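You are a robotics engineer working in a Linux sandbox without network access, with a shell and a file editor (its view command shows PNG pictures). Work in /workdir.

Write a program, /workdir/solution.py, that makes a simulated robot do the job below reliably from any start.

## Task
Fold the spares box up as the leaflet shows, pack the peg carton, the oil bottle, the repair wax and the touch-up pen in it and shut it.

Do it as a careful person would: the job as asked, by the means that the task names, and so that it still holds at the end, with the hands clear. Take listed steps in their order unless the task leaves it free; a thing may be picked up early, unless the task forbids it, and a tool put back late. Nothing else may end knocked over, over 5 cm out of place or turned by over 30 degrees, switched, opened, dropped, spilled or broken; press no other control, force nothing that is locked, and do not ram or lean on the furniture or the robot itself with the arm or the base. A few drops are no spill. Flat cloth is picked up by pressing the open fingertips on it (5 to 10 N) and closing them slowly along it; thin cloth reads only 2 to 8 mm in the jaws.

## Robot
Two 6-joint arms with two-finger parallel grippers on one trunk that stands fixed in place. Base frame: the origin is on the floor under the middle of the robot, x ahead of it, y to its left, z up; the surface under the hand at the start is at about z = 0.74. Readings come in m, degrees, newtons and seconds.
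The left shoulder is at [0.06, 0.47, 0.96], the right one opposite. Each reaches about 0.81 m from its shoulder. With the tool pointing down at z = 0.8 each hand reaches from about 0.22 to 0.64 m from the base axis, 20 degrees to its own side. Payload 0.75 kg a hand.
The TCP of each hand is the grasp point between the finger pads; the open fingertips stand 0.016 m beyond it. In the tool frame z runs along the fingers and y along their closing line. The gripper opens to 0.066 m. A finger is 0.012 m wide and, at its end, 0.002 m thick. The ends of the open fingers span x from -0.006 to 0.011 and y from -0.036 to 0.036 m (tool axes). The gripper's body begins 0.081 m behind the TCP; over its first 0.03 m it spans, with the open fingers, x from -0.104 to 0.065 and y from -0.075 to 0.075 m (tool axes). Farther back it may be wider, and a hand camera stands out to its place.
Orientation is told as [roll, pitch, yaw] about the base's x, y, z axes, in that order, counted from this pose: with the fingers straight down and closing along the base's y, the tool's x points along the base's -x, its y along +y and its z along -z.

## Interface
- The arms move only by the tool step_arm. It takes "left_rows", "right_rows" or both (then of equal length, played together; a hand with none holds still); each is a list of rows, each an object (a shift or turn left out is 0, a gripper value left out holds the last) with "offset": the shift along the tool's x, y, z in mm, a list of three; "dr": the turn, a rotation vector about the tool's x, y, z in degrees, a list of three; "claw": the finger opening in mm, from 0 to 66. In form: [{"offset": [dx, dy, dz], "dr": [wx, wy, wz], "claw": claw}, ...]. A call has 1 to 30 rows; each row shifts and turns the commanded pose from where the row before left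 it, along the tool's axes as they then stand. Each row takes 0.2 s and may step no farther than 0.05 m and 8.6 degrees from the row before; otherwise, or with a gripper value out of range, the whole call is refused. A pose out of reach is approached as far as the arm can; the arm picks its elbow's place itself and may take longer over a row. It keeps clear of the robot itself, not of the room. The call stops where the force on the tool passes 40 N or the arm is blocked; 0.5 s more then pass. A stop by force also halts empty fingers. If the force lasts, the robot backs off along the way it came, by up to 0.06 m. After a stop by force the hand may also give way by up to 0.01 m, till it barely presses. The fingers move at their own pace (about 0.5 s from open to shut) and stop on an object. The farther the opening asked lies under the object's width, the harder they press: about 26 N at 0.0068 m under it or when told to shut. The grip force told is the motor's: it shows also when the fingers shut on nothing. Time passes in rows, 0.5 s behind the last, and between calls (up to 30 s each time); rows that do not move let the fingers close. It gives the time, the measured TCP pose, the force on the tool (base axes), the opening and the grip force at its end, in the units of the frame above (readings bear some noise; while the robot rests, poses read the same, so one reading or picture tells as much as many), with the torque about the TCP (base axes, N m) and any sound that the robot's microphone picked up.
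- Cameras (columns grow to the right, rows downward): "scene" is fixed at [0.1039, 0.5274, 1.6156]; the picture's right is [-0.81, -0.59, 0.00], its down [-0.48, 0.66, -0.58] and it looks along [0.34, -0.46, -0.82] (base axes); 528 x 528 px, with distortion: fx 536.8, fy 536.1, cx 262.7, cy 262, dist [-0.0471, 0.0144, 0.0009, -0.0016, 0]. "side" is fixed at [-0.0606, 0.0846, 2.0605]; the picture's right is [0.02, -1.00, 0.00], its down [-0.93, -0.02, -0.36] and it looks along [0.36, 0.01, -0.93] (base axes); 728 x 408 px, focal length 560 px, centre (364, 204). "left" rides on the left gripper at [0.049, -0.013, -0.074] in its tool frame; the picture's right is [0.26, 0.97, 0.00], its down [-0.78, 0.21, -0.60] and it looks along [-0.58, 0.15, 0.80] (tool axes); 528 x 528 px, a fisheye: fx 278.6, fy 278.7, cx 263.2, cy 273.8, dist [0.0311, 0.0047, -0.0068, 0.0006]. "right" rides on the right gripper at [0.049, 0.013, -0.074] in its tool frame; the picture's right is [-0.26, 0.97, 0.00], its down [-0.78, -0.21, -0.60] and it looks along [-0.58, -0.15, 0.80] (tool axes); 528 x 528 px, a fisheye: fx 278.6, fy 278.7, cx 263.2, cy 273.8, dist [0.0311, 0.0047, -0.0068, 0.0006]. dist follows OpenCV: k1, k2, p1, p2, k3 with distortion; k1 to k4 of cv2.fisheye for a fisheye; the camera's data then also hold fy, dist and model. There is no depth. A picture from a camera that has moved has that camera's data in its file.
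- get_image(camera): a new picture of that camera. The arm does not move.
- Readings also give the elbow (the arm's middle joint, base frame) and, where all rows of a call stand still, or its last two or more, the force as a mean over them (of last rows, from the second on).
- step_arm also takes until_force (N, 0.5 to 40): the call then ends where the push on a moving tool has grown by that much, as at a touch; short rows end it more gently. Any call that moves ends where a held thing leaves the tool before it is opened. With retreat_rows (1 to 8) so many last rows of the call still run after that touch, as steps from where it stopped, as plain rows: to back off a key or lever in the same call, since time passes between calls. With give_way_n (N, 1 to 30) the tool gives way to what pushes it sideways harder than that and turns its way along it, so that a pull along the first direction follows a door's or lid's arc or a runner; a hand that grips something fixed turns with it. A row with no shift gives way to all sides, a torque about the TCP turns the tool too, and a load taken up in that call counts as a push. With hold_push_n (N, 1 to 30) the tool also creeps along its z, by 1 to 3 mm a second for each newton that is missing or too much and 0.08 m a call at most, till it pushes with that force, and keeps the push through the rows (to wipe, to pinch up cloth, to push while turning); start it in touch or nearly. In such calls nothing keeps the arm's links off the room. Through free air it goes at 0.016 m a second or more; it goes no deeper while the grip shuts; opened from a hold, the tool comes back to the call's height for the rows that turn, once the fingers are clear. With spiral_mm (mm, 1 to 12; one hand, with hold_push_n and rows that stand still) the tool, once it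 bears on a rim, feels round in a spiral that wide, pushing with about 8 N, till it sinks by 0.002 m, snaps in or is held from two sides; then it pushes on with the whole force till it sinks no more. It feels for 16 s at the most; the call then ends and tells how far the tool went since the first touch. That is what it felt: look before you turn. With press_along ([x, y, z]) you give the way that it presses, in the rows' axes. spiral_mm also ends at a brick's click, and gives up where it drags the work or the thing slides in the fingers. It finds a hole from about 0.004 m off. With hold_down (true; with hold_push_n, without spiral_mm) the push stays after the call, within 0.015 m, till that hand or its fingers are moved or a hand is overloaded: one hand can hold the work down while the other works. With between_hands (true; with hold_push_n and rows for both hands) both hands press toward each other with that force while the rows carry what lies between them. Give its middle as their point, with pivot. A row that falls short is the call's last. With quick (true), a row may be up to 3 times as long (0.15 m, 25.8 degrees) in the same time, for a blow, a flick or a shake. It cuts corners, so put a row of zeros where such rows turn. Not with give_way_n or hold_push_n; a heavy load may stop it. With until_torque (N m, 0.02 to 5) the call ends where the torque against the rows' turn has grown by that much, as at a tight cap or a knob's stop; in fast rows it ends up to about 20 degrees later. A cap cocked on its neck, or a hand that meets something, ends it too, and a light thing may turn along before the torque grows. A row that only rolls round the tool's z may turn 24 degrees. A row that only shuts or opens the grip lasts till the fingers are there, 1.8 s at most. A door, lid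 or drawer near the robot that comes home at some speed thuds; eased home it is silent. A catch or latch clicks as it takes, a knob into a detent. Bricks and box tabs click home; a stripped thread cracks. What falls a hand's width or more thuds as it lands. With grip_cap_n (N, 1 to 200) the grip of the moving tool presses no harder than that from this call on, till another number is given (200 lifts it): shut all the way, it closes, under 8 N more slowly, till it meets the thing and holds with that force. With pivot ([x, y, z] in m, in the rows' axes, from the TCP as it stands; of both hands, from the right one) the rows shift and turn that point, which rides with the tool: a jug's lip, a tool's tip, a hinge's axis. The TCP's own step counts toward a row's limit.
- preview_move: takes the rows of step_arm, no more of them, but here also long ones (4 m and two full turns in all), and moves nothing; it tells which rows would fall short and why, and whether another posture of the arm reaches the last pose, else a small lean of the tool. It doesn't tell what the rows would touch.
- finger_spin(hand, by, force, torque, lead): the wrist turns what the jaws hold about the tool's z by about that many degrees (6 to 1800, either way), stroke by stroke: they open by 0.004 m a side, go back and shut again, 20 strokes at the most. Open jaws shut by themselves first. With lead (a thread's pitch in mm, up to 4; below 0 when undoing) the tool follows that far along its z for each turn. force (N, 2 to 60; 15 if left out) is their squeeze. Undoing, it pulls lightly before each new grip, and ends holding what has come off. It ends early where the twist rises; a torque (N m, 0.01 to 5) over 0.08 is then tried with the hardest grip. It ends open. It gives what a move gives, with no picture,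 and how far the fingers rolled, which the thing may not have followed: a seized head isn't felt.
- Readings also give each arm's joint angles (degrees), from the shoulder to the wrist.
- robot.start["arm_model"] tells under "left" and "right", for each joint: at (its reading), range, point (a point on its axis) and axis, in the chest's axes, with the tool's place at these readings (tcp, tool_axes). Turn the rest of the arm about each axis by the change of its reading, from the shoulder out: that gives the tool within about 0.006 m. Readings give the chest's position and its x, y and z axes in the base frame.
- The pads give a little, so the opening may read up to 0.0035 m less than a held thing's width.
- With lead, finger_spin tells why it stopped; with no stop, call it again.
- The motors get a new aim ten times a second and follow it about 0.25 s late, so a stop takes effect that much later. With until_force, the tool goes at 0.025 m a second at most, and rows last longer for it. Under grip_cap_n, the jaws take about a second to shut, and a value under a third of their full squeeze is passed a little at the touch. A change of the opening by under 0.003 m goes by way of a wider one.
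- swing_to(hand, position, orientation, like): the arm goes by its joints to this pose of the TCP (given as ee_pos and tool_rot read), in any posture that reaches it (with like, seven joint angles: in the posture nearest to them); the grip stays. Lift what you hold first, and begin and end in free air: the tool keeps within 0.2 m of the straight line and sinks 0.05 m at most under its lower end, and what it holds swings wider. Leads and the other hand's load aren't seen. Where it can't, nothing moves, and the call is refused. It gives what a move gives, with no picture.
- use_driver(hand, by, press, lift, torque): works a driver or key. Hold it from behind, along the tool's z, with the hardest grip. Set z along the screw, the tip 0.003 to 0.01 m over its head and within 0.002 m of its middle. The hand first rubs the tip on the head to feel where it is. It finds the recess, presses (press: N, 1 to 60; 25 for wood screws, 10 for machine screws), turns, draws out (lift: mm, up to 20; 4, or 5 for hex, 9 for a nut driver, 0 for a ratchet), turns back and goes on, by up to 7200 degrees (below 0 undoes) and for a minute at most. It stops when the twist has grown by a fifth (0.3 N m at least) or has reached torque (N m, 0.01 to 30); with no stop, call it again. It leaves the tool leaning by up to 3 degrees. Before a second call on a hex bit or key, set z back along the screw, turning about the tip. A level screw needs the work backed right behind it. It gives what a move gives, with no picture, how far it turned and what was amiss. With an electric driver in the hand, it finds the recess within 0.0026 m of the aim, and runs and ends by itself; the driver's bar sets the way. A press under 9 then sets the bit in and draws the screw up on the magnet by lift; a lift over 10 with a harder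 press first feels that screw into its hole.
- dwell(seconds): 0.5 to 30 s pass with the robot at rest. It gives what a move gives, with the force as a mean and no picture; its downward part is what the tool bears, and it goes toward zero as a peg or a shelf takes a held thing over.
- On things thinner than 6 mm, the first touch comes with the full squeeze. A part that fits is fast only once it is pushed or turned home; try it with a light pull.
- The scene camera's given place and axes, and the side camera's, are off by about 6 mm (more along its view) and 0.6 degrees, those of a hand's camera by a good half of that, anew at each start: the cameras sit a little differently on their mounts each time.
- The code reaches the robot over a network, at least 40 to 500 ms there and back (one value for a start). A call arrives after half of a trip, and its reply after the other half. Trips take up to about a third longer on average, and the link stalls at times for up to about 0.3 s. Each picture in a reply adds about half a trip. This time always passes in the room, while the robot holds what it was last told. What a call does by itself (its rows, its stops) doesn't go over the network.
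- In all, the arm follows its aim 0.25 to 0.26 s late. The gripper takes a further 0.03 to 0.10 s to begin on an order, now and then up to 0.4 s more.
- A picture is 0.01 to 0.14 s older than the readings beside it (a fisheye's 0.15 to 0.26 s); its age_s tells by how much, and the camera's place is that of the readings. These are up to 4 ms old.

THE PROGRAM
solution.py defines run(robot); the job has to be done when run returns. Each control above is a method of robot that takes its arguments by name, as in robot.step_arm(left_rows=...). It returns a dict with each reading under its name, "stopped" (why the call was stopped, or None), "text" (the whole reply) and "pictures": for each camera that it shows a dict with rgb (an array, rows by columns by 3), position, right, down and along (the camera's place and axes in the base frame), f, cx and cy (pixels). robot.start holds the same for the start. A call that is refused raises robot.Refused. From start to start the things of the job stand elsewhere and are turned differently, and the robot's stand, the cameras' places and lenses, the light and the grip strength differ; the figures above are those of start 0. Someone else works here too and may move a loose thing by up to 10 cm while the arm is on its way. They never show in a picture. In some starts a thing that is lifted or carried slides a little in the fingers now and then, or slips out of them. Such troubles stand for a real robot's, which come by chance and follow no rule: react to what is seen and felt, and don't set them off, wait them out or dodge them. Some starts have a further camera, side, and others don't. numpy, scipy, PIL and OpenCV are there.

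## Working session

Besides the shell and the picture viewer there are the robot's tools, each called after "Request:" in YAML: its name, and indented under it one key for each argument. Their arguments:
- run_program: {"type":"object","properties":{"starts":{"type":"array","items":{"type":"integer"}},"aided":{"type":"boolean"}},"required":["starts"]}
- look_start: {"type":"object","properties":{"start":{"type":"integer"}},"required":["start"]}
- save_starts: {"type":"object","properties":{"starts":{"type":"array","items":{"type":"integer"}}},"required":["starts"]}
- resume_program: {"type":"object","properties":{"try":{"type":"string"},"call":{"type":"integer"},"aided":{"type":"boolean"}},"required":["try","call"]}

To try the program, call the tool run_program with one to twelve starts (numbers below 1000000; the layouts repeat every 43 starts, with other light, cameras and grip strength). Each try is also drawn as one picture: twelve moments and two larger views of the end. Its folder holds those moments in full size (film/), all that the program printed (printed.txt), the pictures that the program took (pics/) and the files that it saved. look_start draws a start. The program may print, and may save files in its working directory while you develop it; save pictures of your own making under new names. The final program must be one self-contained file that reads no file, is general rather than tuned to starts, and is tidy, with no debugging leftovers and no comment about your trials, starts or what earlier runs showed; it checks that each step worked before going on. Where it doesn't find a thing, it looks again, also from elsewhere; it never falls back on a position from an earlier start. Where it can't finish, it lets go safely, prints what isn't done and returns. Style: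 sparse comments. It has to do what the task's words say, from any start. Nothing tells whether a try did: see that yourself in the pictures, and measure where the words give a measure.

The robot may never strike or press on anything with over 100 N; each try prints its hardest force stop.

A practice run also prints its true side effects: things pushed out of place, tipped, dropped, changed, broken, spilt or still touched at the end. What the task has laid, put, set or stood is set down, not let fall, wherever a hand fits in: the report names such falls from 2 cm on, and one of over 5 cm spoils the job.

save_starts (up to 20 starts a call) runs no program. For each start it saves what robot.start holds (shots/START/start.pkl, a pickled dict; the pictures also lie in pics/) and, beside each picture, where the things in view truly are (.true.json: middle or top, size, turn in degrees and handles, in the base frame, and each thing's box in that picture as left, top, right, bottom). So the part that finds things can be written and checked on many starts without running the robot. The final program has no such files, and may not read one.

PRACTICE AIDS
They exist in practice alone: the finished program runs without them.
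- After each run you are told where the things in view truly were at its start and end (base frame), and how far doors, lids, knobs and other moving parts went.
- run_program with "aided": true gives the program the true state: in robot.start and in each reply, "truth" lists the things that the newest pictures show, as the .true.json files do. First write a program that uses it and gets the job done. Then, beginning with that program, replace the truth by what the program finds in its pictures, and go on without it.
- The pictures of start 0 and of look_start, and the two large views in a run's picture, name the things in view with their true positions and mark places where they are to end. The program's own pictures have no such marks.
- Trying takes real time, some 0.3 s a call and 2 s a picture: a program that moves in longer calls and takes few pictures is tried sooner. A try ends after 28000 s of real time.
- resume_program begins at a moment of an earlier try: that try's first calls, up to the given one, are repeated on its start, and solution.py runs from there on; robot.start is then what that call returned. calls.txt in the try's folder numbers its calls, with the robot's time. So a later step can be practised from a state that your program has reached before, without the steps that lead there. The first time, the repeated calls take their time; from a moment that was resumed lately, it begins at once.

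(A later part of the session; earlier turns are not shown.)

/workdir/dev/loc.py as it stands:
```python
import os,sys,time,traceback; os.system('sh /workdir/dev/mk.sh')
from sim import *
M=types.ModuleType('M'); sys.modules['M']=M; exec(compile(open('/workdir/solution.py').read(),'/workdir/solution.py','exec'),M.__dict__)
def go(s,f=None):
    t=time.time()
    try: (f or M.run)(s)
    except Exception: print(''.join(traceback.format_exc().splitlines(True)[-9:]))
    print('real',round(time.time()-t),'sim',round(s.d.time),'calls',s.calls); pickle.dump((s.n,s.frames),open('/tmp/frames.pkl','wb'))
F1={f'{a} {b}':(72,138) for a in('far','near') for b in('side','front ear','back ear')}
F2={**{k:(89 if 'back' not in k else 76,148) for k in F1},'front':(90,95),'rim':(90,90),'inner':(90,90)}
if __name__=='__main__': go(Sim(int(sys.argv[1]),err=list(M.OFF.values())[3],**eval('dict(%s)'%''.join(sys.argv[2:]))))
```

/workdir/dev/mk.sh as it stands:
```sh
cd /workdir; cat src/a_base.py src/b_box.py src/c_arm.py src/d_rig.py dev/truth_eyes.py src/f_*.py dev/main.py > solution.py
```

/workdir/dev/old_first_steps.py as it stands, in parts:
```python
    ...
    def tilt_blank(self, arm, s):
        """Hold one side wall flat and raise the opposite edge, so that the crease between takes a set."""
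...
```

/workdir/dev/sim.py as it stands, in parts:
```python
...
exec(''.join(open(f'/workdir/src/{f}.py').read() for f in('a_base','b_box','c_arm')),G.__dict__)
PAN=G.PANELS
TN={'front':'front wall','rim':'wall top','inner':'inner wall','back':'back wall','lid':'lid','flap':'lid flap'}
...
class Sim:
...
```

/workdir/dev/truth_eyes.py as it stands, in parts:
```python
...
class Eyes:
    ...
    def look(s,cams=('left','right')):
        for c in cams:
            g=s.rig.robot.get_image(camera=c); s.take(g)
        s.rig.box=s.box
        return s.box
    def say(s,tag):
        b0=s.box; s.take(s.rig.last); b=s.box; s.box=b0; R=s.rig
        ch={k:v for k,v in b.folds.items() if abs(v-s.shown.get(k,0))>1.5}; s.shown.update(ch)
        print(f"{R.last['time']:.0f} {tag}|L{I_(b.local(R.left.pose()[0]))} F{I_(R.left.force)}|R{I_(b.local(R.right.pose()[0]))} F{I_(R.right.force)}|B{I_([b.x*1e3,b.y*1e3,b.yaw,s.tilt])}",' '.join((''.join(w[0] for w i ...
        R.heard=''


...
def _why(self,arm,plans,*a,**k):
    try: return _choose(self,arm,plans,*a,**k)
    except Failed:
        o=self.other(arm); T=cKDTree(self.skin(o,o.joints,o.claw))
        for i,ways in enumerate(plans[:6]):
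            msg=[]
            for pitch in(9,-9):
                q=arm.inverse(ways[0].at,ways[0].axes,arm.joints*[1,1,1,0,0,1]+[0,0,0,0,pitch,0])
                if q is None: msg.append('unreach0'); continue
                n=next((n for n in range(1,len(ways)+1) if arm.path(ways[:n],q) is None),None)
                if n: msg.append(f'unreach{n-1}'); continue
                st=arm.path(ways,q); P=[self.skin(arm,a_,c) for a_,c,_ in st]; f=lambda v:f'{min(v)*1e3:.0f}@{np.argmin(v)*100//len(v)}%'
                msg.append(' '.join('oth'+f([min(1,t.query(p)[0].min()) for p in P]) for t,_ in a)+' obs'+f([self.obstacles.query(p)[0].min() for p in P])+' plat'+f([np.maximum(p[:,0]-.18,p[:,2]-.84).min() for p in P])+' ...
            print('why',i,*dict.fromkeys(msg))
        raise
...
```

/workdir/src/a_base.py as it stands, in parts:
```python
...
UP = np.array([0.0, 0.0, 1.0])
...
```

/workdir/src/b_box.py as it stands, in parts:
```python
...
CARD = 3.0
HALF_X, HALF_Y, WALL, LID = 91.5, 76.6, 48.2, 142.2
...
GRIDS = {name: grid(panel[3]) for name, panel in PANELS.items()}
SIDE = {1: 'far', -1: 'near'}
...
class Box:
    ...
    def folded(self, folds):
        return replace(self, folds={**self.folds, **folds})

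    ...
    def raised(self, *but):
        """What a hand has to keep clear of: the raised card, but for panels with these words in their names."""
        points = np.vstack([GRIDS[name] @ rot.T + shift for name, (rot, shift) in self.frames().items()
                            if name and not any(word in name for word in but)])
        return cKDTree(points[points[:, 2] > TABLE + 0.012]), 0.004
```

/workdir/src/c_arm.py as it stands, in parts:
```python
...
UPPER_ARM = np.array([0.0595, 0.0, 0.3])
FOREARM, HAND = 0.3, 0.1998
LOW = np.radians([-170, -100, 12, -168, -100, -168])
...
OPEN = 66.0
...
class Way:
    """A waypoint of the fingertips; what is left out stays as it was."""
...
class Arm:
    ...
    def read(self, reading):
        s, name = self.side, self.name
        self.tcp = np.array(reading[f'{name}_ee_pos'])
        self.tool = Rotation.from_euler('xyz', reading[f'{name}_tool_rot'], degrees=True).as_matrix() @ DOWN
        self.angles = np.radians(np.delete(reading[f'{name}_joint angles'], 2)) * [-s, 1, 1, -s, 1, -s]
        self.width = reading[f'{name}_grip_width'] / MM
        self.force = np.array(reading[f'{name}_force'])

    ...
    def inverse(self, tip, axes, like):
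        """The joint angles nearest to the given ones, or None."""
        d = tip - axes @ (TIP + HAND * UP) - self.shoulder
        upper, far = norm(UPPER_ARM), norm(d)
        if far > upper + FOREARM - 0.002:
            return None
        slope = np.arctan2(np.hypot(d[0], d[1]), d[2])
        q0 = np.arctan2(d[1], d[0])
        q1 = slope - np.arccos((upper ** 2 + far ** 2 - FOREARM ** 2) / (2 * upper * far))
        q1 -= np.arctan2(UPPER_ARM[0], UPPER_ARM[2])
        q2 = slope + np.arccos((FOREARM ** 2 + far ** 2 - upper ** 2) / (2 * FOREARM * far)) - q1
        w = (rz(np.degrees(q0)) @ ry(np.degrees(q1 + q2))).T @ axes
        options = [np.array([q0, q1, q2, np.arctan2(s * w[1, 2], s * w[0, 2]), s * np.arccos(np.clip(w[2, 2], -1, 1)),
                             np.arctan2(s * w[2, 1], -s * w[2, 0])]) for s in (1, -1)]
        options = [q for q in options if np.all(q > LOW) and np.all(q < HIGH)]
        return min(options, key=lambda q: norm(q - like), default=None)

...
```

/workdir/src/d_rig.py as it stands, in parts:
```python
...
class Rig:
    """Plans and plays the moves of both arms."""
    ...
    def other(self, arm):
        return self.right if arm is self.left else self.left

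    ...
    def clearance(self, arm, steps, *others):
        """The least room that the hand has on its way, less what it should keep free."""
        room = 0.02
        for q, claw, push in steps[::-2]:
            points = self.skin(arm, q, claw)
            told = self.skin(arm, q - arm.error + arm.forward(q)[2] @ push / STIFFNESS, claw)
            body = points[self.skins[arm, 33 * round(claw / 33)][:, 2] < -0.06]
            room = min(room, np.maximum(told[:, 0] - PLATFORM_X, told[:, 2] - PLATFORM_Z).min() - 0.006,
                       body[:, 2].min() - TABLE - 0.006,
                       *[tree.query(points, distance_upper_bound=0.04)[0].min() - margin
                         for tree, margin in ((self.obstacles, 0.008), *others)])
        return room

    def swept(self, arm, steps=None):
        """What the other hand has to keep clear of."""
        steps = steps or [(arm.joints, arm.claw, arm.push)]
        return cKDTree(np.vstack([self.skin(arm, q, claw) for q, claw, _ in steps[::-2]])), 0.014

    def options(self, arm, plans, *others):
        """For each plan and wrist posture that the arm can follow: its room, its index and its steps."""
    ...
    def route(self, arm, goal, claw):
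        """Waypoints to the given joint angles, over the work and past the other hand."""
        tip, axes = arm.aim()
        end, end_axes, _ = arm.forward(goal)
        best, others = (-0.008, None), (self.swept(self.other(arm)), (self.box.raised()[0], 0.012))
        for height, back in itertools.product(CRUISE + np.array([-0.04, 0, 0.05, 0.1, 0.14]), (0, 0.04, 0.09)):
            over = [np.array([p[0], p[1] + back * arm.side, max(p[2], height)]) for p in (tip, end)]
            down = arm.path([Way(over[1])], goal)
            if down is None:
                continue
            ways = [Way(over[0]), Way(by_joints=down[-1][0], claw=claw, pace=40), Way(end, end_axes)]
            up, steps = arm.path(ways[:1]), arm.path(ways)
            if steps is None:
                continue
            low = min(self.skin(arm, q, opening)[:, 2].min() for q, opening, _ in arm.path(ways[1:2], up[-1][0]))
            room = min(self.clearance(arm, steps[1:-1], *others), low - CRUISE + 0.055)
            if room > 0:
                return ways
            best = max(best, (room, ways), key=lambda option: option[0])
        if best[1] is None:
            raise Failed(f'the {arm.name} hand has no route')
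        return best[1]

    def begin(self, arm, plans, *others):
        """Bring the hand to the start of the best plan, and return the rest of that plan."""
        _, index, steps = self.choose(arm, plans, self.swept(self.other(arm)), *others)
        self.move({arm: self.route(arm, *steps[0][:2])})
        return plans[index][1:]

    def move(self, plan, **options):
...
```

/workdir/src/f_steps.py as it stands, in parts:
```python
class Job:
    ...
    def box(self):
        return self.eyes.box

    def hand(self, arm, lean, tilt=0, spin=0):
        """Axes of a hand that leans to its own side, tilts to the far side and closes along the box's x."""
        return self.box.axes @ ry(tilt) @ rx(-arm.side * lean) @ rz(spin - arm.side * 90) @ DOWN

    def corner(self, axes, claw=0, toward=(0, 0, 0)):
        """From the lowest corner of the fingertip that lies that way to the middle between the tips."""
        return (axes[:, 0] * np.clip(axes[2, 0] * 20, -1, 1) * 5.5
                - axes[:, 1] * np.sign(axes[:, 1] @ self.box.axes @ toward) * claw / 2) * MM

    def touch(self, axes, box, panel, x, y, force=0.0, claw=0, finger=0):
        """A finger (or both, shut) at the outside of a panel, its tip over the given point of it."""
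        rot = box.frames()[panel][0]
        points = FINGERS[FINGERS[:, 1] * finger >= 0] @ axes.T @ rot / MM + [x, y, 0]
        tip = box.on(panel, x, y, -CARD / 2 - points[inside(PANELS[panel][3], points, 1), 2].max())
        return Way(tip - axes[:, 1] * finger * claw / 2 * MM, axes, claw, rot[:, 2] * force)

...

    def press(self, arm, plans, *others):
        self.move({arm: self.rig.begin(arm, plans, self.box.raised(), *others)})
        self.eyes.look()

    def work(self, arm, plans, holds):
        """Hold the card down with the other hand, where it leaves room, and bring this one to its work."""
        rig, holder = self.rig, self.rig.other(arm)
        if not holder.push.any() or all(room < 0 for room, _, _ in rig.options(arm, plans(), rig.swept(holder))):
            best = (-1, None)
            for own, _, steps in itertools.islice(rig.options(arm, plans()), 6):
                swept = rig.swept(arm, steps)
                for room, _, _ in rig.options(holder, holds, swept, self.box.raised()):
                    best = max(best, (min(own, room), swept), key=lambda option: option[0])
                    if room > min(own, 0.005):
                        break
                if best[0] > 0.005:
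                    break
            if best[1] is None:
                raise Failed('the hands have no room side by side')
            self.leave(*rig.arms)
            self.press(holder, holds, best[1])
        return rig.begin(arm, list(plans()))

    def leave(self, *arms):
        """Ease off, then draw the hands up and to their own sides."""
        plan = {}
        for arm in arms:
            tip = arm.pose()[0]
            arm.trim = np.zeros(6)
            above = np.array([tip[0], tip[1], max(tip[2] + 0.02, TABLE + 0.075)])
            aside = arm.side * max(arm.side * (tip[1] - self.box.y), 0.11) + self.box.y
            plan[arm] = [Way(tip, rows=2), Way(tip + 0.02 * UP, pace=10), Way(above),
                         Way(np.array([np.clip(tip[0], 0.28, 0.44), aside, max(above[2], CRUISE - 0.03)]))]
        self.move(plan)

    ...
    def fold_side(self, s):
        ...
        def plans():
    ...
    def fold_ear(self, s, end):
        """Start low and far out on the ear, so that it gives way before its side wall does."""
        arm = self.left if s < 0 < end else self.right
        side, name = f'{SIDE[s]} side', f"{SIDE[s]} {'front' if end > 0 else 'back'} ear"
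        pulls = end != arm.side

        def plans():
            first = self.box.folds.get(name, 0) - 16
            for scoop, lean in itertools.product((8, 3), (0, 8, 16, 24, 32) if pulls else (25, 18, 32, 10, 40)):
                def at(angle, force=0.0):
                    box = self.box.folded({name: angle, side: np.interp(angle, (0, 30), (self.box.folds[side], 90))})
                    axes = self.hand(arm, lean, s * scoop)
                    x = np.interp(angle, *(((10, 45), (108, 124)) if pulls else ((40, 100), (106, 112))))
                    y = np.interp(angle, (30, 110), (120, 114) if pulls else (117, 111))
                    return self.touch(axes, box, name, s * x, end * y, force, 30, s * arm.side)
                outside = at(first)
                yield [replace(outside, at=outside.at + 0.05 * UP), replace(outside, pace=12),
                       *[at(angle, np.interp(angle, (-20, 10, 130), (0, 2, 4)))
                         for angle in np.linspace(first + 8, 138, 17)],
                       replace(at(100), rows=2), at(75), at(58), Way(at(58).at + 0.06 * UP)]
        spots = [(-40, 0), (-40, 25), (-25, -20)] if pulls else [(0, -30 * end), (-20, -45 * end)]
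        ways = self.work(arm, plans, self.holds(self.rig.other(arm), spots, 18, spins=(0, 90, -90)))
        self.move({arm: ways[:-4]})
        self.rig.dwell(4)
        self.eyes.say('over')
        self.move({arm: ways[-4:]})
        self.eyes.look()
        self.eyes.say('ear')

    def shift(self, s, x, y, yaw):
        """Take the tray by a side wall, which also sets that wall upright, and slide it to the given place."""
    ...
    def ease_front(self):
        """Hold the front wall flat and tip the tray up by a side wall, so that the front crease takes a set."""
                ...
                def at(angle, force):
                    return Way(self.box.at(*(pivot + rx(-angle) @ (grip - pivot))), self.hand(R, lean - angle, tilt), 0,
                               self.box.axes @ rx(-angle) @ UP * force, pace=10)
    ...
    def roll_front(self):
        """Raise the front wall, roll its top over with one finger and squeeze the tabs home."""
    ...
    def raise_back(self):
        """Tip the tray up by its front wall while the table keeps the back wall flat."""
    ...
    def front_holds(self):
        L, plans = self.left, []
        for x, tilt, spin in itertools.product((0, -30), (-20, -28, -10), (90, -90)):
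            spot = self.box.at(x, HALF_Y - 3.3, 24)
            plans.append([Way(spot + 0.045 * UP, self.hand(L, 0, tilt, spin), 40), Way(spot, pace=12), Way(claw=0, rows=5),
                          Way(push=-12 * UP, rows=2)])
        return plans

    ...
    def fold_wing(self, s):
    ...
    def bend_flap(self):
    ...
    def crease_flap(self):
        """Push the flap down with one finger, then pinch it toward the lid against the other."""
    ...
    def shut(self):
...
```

View /workdir/v/a.png

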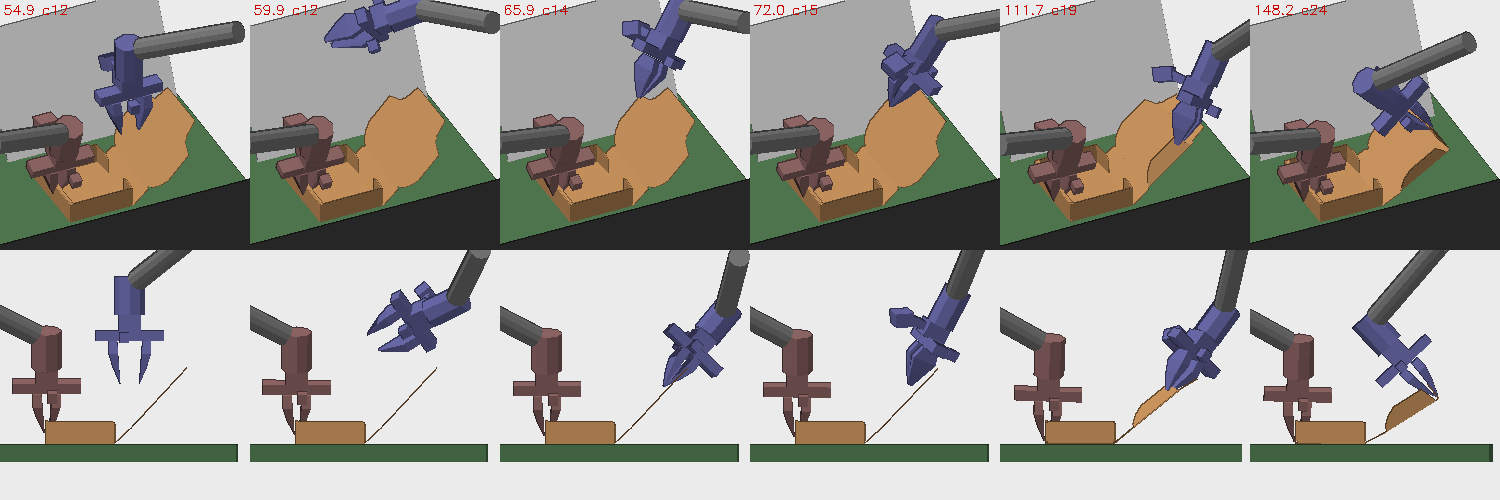

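```bash
cd /workdir; python3 - <<'E'
s=open('src/d_rig.py').read()
s=s.replace("(self.obstacles, 0.008)","(self.obstacles, 0.012)").replace("(-0.008, None), (self.swept","(-0.006, None), (self.swept")
open('src/d_rig.py','w').write(s)
s=open('src/b_box.py').read()
s=s.replace("TABLE + 0.012]), 0.004","TABLE + 0.012]), 0.009")
open('src/b_box.py','w').write(s)
s=open('src/f_steps.py').read()
s=s.replace("""    def press(self, arm, plans, *others):
        self.move({arm: self.rig.begin(arm, plans, self.box.raised(), *others)})""","""    def press(self, arm, plans, *others):
        self.move({arm: self.rig.begin(arm, plans, self.box.raised(*FRONT), *others)})""").replace("swept, self.box.raised()):","swept, self.box.raised(*FRONT)):")
s="FRONT = ('front', 'rim', 'inner', 'near tab', 'far tab')\n\n\n"+s
s=s.replace("""            spot = self.box.at(x, HALF_Y - 3.3, 24)
            plans.append([Way(spot + 0.045 * UP, self.hand(L, 0, tilt, spin), 40), Way(spot, pace=12), Way(claw=0, rows=5),
                          Way(push=-12 * UP, rows=2)])""","""            axes = self.hand(L, 0, tilt, spin)
            spot = self.box.at(x, HALF_Y - 3.3, CARD) + self.corner(axes)
            plans.append([Way(spot + 0.06 * UP, axes, 36), Way(spot + 0.004 * UP, pace=12), Way(claw=16, rows=2),
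                          Way(spot, push=-15 * UP, rows=2), Way(claw=0, push=-15 * UP, rows=3)])""").replace("product((0, -30), (-20, -28, -10)","product((0,), (-20, -28, -10)")
open('src/f_steps.py','w').write(s)
s=open('src/b_box.py').read()
s=s.replace("if name and not any(word in name for word in but)])","if name and name not in but])").replace("but for panels with these words in their names","but for the named panels")
s=s.replace("""        points = np.vstack([GRIDS""","""        if self.folds.get('inner', 0) > 70:
            but += ('near front ear', 'far front ear')
        points = np.vstack([GRIDS""")
open('src/b_box.py','w').write(s)
s=open('dev/truth_eyes.py').read()
s=s.replace("print('why',i,","print('why',i,ways[0].at,")
open('dev/truth_eyes.py','w').write(s)
E
python3 dev/loc.py 16 "box=(.37,-.09,0),folds=F2" | cut -c1-170
```

```text
26 tipped|L-1,515,318 F0,0,0|R0,-18,152 F0,0,7|B371,-178,1,92 front90 rim90 inner91 back90 lid4 fs89 ffe90 fbe90 ns89 nfe90 nbe90  
36 back|L-3,427,318 F0,0,0|R0,73,71 F0,0,0|B370,-90,0,0 back45 fbe86 nbe86  
83 over 3.8|L4,74,5 F-1,0,15|R68,-183,122 F1,-1,-1|B370,-91,1,0 back42 lid1 flap-8 fw139  
88 wing|L4,74,5 F0,0,15|R86,-188,166 F0,0,-1|B370,-91,1,0 lid5 flap-2 fw80  
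120 over 3.9|L4,74,5 F-1,1,16|R-69,-185,119 F-1,-1,0|B371,-89,0,0 lid1 flap-8 fw75 nw139  
125 wing|L4,74,5 F0,0,15|R-88,-194,163 F1,1,-2|B371,-90,0,0 lid4 flap-2 nw80  
147 over 2.0|L4,74,5 F0,0,15|R1,-236,104 F-3,-1,9|B370,-91,0,0 back28 flap96 fbe84 nbe84 nw76  
150 flap|L4,74,5 F0,0,15|R1,-205,186 F0,0,-1|B370,-91,0,0 back40 flap54  
158 pinch 40.2|L4,74,5 F0,0,15|R-2,-207,142 F-1,-6,9|B370,-91,0,0 lid7 flap88  
160 pinch 28.3|L4,74,5 F-1,1,15|R-1,-193,131 F-3,-8,12|B370,-90,0,0 back34 lid15 flap121  
164 pinch 16.0|L4,74,5 F-1,1,16|R1,-199,119 F-3,-8,8|B371,-90,1,0 back31 flap146  
177 flap|L5,74,5 F-1,2,16|R-2,-230,161 F0,0,-1|B371,-89,1,0 back37 lid7 flap85 nw74  
   SIM call 32 left_cam/near side:2
why 0 [ 0.101 -0.031  0.848] oth2@72% obs239@90% plat-11@0% tab89@0% bend48@95% oth2@72% obs239@90% plat-11@0% tab89@0% bend48@77%
why 1 [ 0.1   -0.031  0.847] oth2@72% obs239@77% plat-17@0% tab83@0% bend62@77%
why 2 [ 0.097 -0.031  0.844] oth2@86% obs238@81% plat-1@0% tab99@90% bend49@77% oth2@81% obs238@95% plat-1@0% tab99@77% bend49@95%
why 3 [ 0.096 -0.031  0.843] oth2@68% obs238@90% plat-2@0% tab95@77% bend65@77% oth2@68% obs238@95% plat-2@0% tab95@95% bend65@81%
  File "/workdir/solution.py", line 408, in begin
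    _, index, steps = self.choose(arm, plans, self.swept(self.other(arm)), *others)
                      ~~~~~~~~~~~^^^^^^^^^^^^^^^^^^^^^^^^^^^^^^^^^^^^^^^^^^^^^^^^^^
  File "/workdir/solution.py", line 491, in _why
    try: return _choose(self,arm,plans,*a,**k)
                ~~~~~~~^^^^^^^^^^^^^^^^^^^^^^^
  File "/workdir/solution.py", line 380, in choose
    raise Failed(f'the {arm.name} hand has no free way')
M.Failed: the right hand has no free way

real 17 sim 189 calls 32
```

```bash
cd /workdir; python3 - <<'E'
s=open('src/f_steps.py').read()
s=s.replace("""            plan[arm] = [Way(tip, rows=2), Way(tip + 0.02 * UP, pace=10), Way(above),""","""            let_go = [Way(claw=min(arm.width + 20, OPEN), rows=3)] if arm.width > arm.claw + 1.2 else []
            plan[arm] = [Way(tip, rows=2), *let_go, Way(tip + 0.02 * UP, pace=10), Way(above),""")
open('src/f_steps.py','w').write(s)
E
python3 dev/loc.py 16 "box=(.37,-.09,0),folds=F2" | cut -c1-170 | tail -n +13
```

```text
199 up|L0,66,55 F-1,2,12|R-1,-14,140 F-2,-4,2|B372,-89,1,2 back88 lid38 flap80 fbe90 nbe90  
200 half|L-5,37,46 F-1,2,8|R-2,-20,126 F-3,-6,11|B375,-56,2,0 back85 lid45 fw71 nw71  
204 down|L-5,80,85 F2,-3,-2|R-1,-21,121 F-4,-8,16|B376,-49,2,0 back87 fw67 nw67  
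205 down|L-7,73,85 F2,-3,-2|R0,-21,117 F-5,-10,20|B378,-42,2,0 fw62 nw62  
206 down|L-8,71,85 F1,-2,-2|R0,-17,111 F-6,-10,24|B379,-39,2,0 back89 fw52 nw52  
208 down|L-8,70,85 F1,-2,-2|R1,-10,102 F-3,-5,22|B379,-39,2,0 lid52 fw37 nw37  
209 down|L-8,74,83 F0,2,-1|R1,-7,95 F-5,-7,26|B379,-39,2,0 lid58 flap76 fw31 nw30  
210 down|L-7,81,78 F-3,8,0|R1,-5,90 F-9,-12,34|B379,-39,2,0 lid62 flap69 fs92 ns92  
212 down|L-7,82,77 F-3,8,-1|R2,-6,88 F-8,-11,39|B380,-39,2,0 fw29  
245 shut|L-13,55,84 F0,0,-1|R-4,-177,110 F2,2,-2|B383,-22,2,0 back49 lid41 flap84 fs89 fbe87 fw67 ns89 nbe87 nw67  
real 18 sim 246 calls 44
```

```bash
cd /workdir; cat > dev/main.py <<'E'
def run(robot):
    j=Job(robot); j.eyes.look(); L,R=j.left,j.right
    j.shift(-1,.405,-.17,0)
    for s,e in((-1,-1),(1,-1),(1,1),(-1,1)): j.fold_ear(s,e)
    j.ease_front()
    j.shift(-1,.37,-.10,0)
    if j.box.folds['front']<3: return
    j.roll_front(); j.eyes.look(); j.eyes.say('end')
    if j.box.folds['inner']<80: return
    j.raise_back(); j.fold_wing(1); j.fold_wing(-1); j.bend_flap(); j.crease_flap(); j.leave(L,R); j.eyes.look()
E
python3 dev/loc.py 16 "box=(.397,-.104,-6),folds={'near side':(86,155),'far side':(85,155)}" | cut -c1-150 | grep 'SIM\|Fail\|Err\|end\|flap|\|real'
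```

```text
   SIM call 6 left unreachable
    raise Failed('the hands have no room side by side')
M.Failed: the hands have no room side by side
real 9 sim 57 calls 12
```

```bash
cd /workdir; sed -i 's/if far > upper + FOREARM - 0.002:/if far > REACH:/; s/^FOREARM, HAND = 0.3, 0.1998/FOREARM, HAND, REACH = 0.3, 0.1998, 0.601/' src/c_arm.py
sed -i 's/^PAN=G.PANELS/PAN=G.PANELS; G.REACH=.6055/' dev/sim.py
cat > dev/feas.py <<'E'
"""best room of each step over box places: python3 feas.py 'names' 'xs' 'ys' 'yaws'"""
from loc import *
from multiprocessing import Pool
class Done(Exception): pass
def work(self,arm,plans,holds):
    rig,holder=self.rig,self.rig.other(arm); best=(-1,)*2; n=0
    for own,i,steps in M.itertools.islice(rig.options(arm,plans()),6):
        sw=rig.swept(arm,steps); n+=1
        for room,k,_ in rig.options(holder,holds,sw,self.clear_of(holds)):
            best=max(best,(min(own,room),-i,-k))
            if room>min(own,.005): break
        if best[0]>.005: break
    raise Done('W' if not n else 'H' if best[0]<-.5 else f'{best[0]*1e3:.0f}({-best[1]},{-best[2]})')
def begin(self,arm,plans,*o):
    b=max(((min(r,.006),-i) for r,i,_ in self.options(arm,plans,*o)),default=None); raise Done('W' if b is None else f'{b[0]*1e3:.0f}({-b[1]})')
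M.Job.work=work; M.Rig.begin=begin; M.Job.leave=lambda *a:0
S2={'near side':80,'far side':80}; E={f'{a} {b} ear':78 for a in('near','far') for b in('back','front')}; FR={**S2,**E,'front':90,'rim':90,'inner':90}; BK={**FR,'back':52,'lid':4}; WG={**BK,'far wing':85,'near wing':85}
STEPS=dict(t1=({},'tilt_blank(1)'),t2=({'near side':28},'tilt_blank(-1)'),fs=({'near side':28,'far side':14},'fold_side(1)'),ns=({'near side':28,'far side':85},'fold_side(-1)'),nbe=(S2,'fold_ear(-1,-1)'),fbe=(S2,'fold_ear(1,-1)'),
 nfe=({**S2,'far back ear':78,'near back ear':78},'fold_ear(-1,1)'),ffe=({**S2,**E,'far front ear':0,'near front ear':0},'fold_ear(1,1)'),ease=({**S2,**E},'ease_front()'),roll=({**S2,**E,'front':15},'roll_front()'),back=(FR,'raise_back()'),fw=(BK,'fold_wing(1)'),nw=(BK,'fold_wing(-1)'),bf=(WG,'bend_flap()'),cf=({**WG,'flap':55},'crease_flap()'),shut=({**WG,'flap':90},'shut()'))
def one(a):
    k,x,y,yaw=a; s=SIM; s.edge=.185 if x<.415 else .285; j=M.Job(s); j.eyes.box=j.rig.box=M.Box(x,y,yaw,dict(STEPS[k][0]))
    try: eval('j.'+STEPS[k][1])
    except Done as e: return str(e)
SIM=Sim(16); names=sys.argv[1].split(); P=list(M.itertools.product(*map(eval,sys.argv[2:5])))
with Pool(2) as p:
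    for q in P: print(q,*[f'{k}:{v}' for k,v in zip(names,p.map(one,[(k,*q) for k in names]))])
E
python3 - <<'E'
s=open('/workdir/src/f_steps.py').read()
s=s.replace("self.rig.begin(arm, plans, self.box.raised(*FRONT), *others)","self.rig.begin(arm, plans, self.clear_of(plans), *others)").replace("swept, self.box.raised(*FRONT)):","swept, self.clear_of(holds)):")
s=s.replace("""    def press(self""","""    def clear_of(self, holds):
        return self.box.raised(*FRONT)

    def press(self""")
open('/workdir/src/f_steps.py','w').write(s)
E
cd dev; time python3 feas.py "fs ns nbe fbe nfe ffe ease" "(.405,.43)" "(-.13,-.15,-.17,-.2)" "(0,)"
```

```text
(0.405, -0.13, 0) fs:-4(13,6) ns:5(3,15) nbe:5(0,0) fbe:7(0,0) nfe:7(0,0) ffe:H ease:10(0,0)
(0.405, -0.15, 0) fs:-4(13,6) ns:6(2,0) nbe:7(0,0) fbe:8(0,0) nfe:9(0,0) ffe:H ease:10(0,0)
(0.405, -0.17, 0) fs:-4(13,6) ns:8(2,15) nbe:7(0,6) fbe:8(0,1) nfe:9(0,0) ffe:H ease:10(0,0)
(0.405, -0.2, 0) fs:-3(13,17) ns:9(2,26) nbe:7(0,75) fbe:7(0,75) nfe:9(2,0) ffe:H ease:10(0,0)
(0.43, -0.13, 0) fs:6(0,0) ns:5(2,0) nbe:7(0,0) fbe:7(0,0) nfe:7(0,0) ffe:H ease:10(0,0)
(0.43, -0.15, 0) fs:6(0,1) ns:7(2,15) nbe:7(0,6) fbe:11(0,1) nfe:7(0,0) ffe:H ease:10(0,0)
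(0.43, -0.17, 0) fs:6(0,2) ns:7(2,16) nbe:6(0,16) fbe:6(0,16) nfe:7(0,0) ffe:H ease:10(0,0)
(0.43, -0.2, 0) fs:7(0,27) ns:7(2,27) nbe:11(0,102) fbe:16(0,102) nfe:10(2,0) ffe:H ease:10(0,0)
real	0m47.798s
user	0m53.061s
sys	0m0.137s
```

```bash
cd /workdir; python3 - <<'E'
s=open('/workdir/src/f_steps.py').read()
a=s.index("        arm = self.left if s < 0 < end"); b=s.index("                outside = at(first)")
s=s[:a]+'''        arm = self.left if end > 0 else self.right
        side, name = f'{SIDE[s]} side', f"{SIDE[s]} {'front' if end > 0 else 'back'} ear"

        def plans():
            first = self.box.folds.get(name, 0) - 16
            for (scoop, late), lean in itertools.product(((8, 8), (3, 3), (2, -8)), (25, 18, 32, 10, 40, 47)):
                def at(angle, force=0.0):
                    box = self.box.folded({name: angle, side: np.interp(angle, (0, 30), (self.box.folds[side], 90))})
                    return self.touch(self.hand(arm, lean, s * np.interp(angle, (30, 110), (scoop, late))), box, name,
                                      s * np.interp(angle, (40, 100), (106, 114)),
                                      end * np.interp(angle, (30, 110), (117, 111)), force, 30, s * arm.side)
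'''+s[b:]
s=s.replace("spots = [(-40, 0), (-40, 25), (-25, -20)] if pulls else [(0, -30 * end), (-20, -45 * end)]","spots = [(0, -30 * end), (-20, -45 * end)]")
open('/workdir/src/f_steps.py','w').write(s)
E
cd dev; python3 feas.py "ffe nfe" "(.38,.405,.43)" "(-.13,-.17,-.2)" "(0,)"; python3 feas.py "roll back fw nw bf cf" "(.37,.4)" "(-.06,-.1,-.14)" "(0,)"
```

```text
(0.38, -0.13, 0) ffe:10(2,0) nfe:8(0,0)
(0.38, -0.17, 0) ffe:10(5,0) nfe:9(0,0)
(0.38, -0.2, 0) ffe:W nfe:9(0,0)
(0.405, -0.13, 0) ffe:10(8,0) nfe:10(0,0)
(0.405, -0.17, 0) ffe:W nfe:10(0,0)
(0.405, -0.2, 0) ffe:W nfe:9(2,0)
(0.43, -0.13, 0) ffe:W nfe:10(0,0)
(0.43, -0.17, 0) ffe:W nfe:7(0,0)
(0.43, -0.2, 0) ffe:W nfe:10(2,0)
(0.37, -0.06, 0) roll:3(5,55) back:6(0) fw:15(2,0) nw:-0(0,0) bf:16(0,0) cf:16(0,0)
(0.37, -0.1, 0) roll:2(5,5) back:6(0) fw:15(2,0) nw:6(2,0) bf:16(0,0) cf:16(0,0)
(0.37, -0.14, 0) roll:-1(7,0) back:6(0) fw:15(2,0) nw:13(2,0) bf:16(0,0) cf:16(0,0)
(0.4, -0.06, 0) roll:5(5,55) back:6(0) fw:W nw:3(2,0) bf:16(0,0) cf:16(0,0)
(0.4, -0.1, 0) roll:5(5,55) back:6(0) fw:W nw:8(2,0) bf:16(0,0) cf:16(0,0)
(0.4, -0.14, 0) roll:-4(6,0) back:6(0) fw:W nw:H bf:H cf:H
```

```bash
cd /workdir; ls; ls src dev; wc -l src/* dev/*.py
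```

```text
dev
pics
runs
shots
solution.py
src
start0
v
dev:
dry.py
feas.py
film.py
fit0.py
hand.py
kin.py
lay.py
lib0.py
lib1.py
loc.py
main.py
main1.py
main2.py
mk.sh
mont.py
old_first_steps.py
sim.py
top.py
truth_eyes.py
u.py

src:
a_base.py
b_box.py
c_arm.py
d_rig.py
f_steps.py
   61 src/a_base.py
   95 src/b_box.py
  149 src/c_arm.py
  138 src/d_rig.py
  325 src/f_steps.py
   35 dev/dry.py
   26 dev/feas.py
    2 dev/film.py
   62 dev/fit0.py
   23 dev/hand.py
   30 dev/kin.py
   23 dev/lay.py
   45 dev/lib0.py
   57 dev/lib1.py
   11 dev/loc.py
   10 dev/main.py
    5 dev/main1.py
    6 dev/main2.py
   10 dev/mont.py
   67 dev/old_first_steps.py
  147 dev/sim.py
   11 dev/top.py
   64 dev/truth_eyes.py
   33 dev/u.py
 1435 total
```

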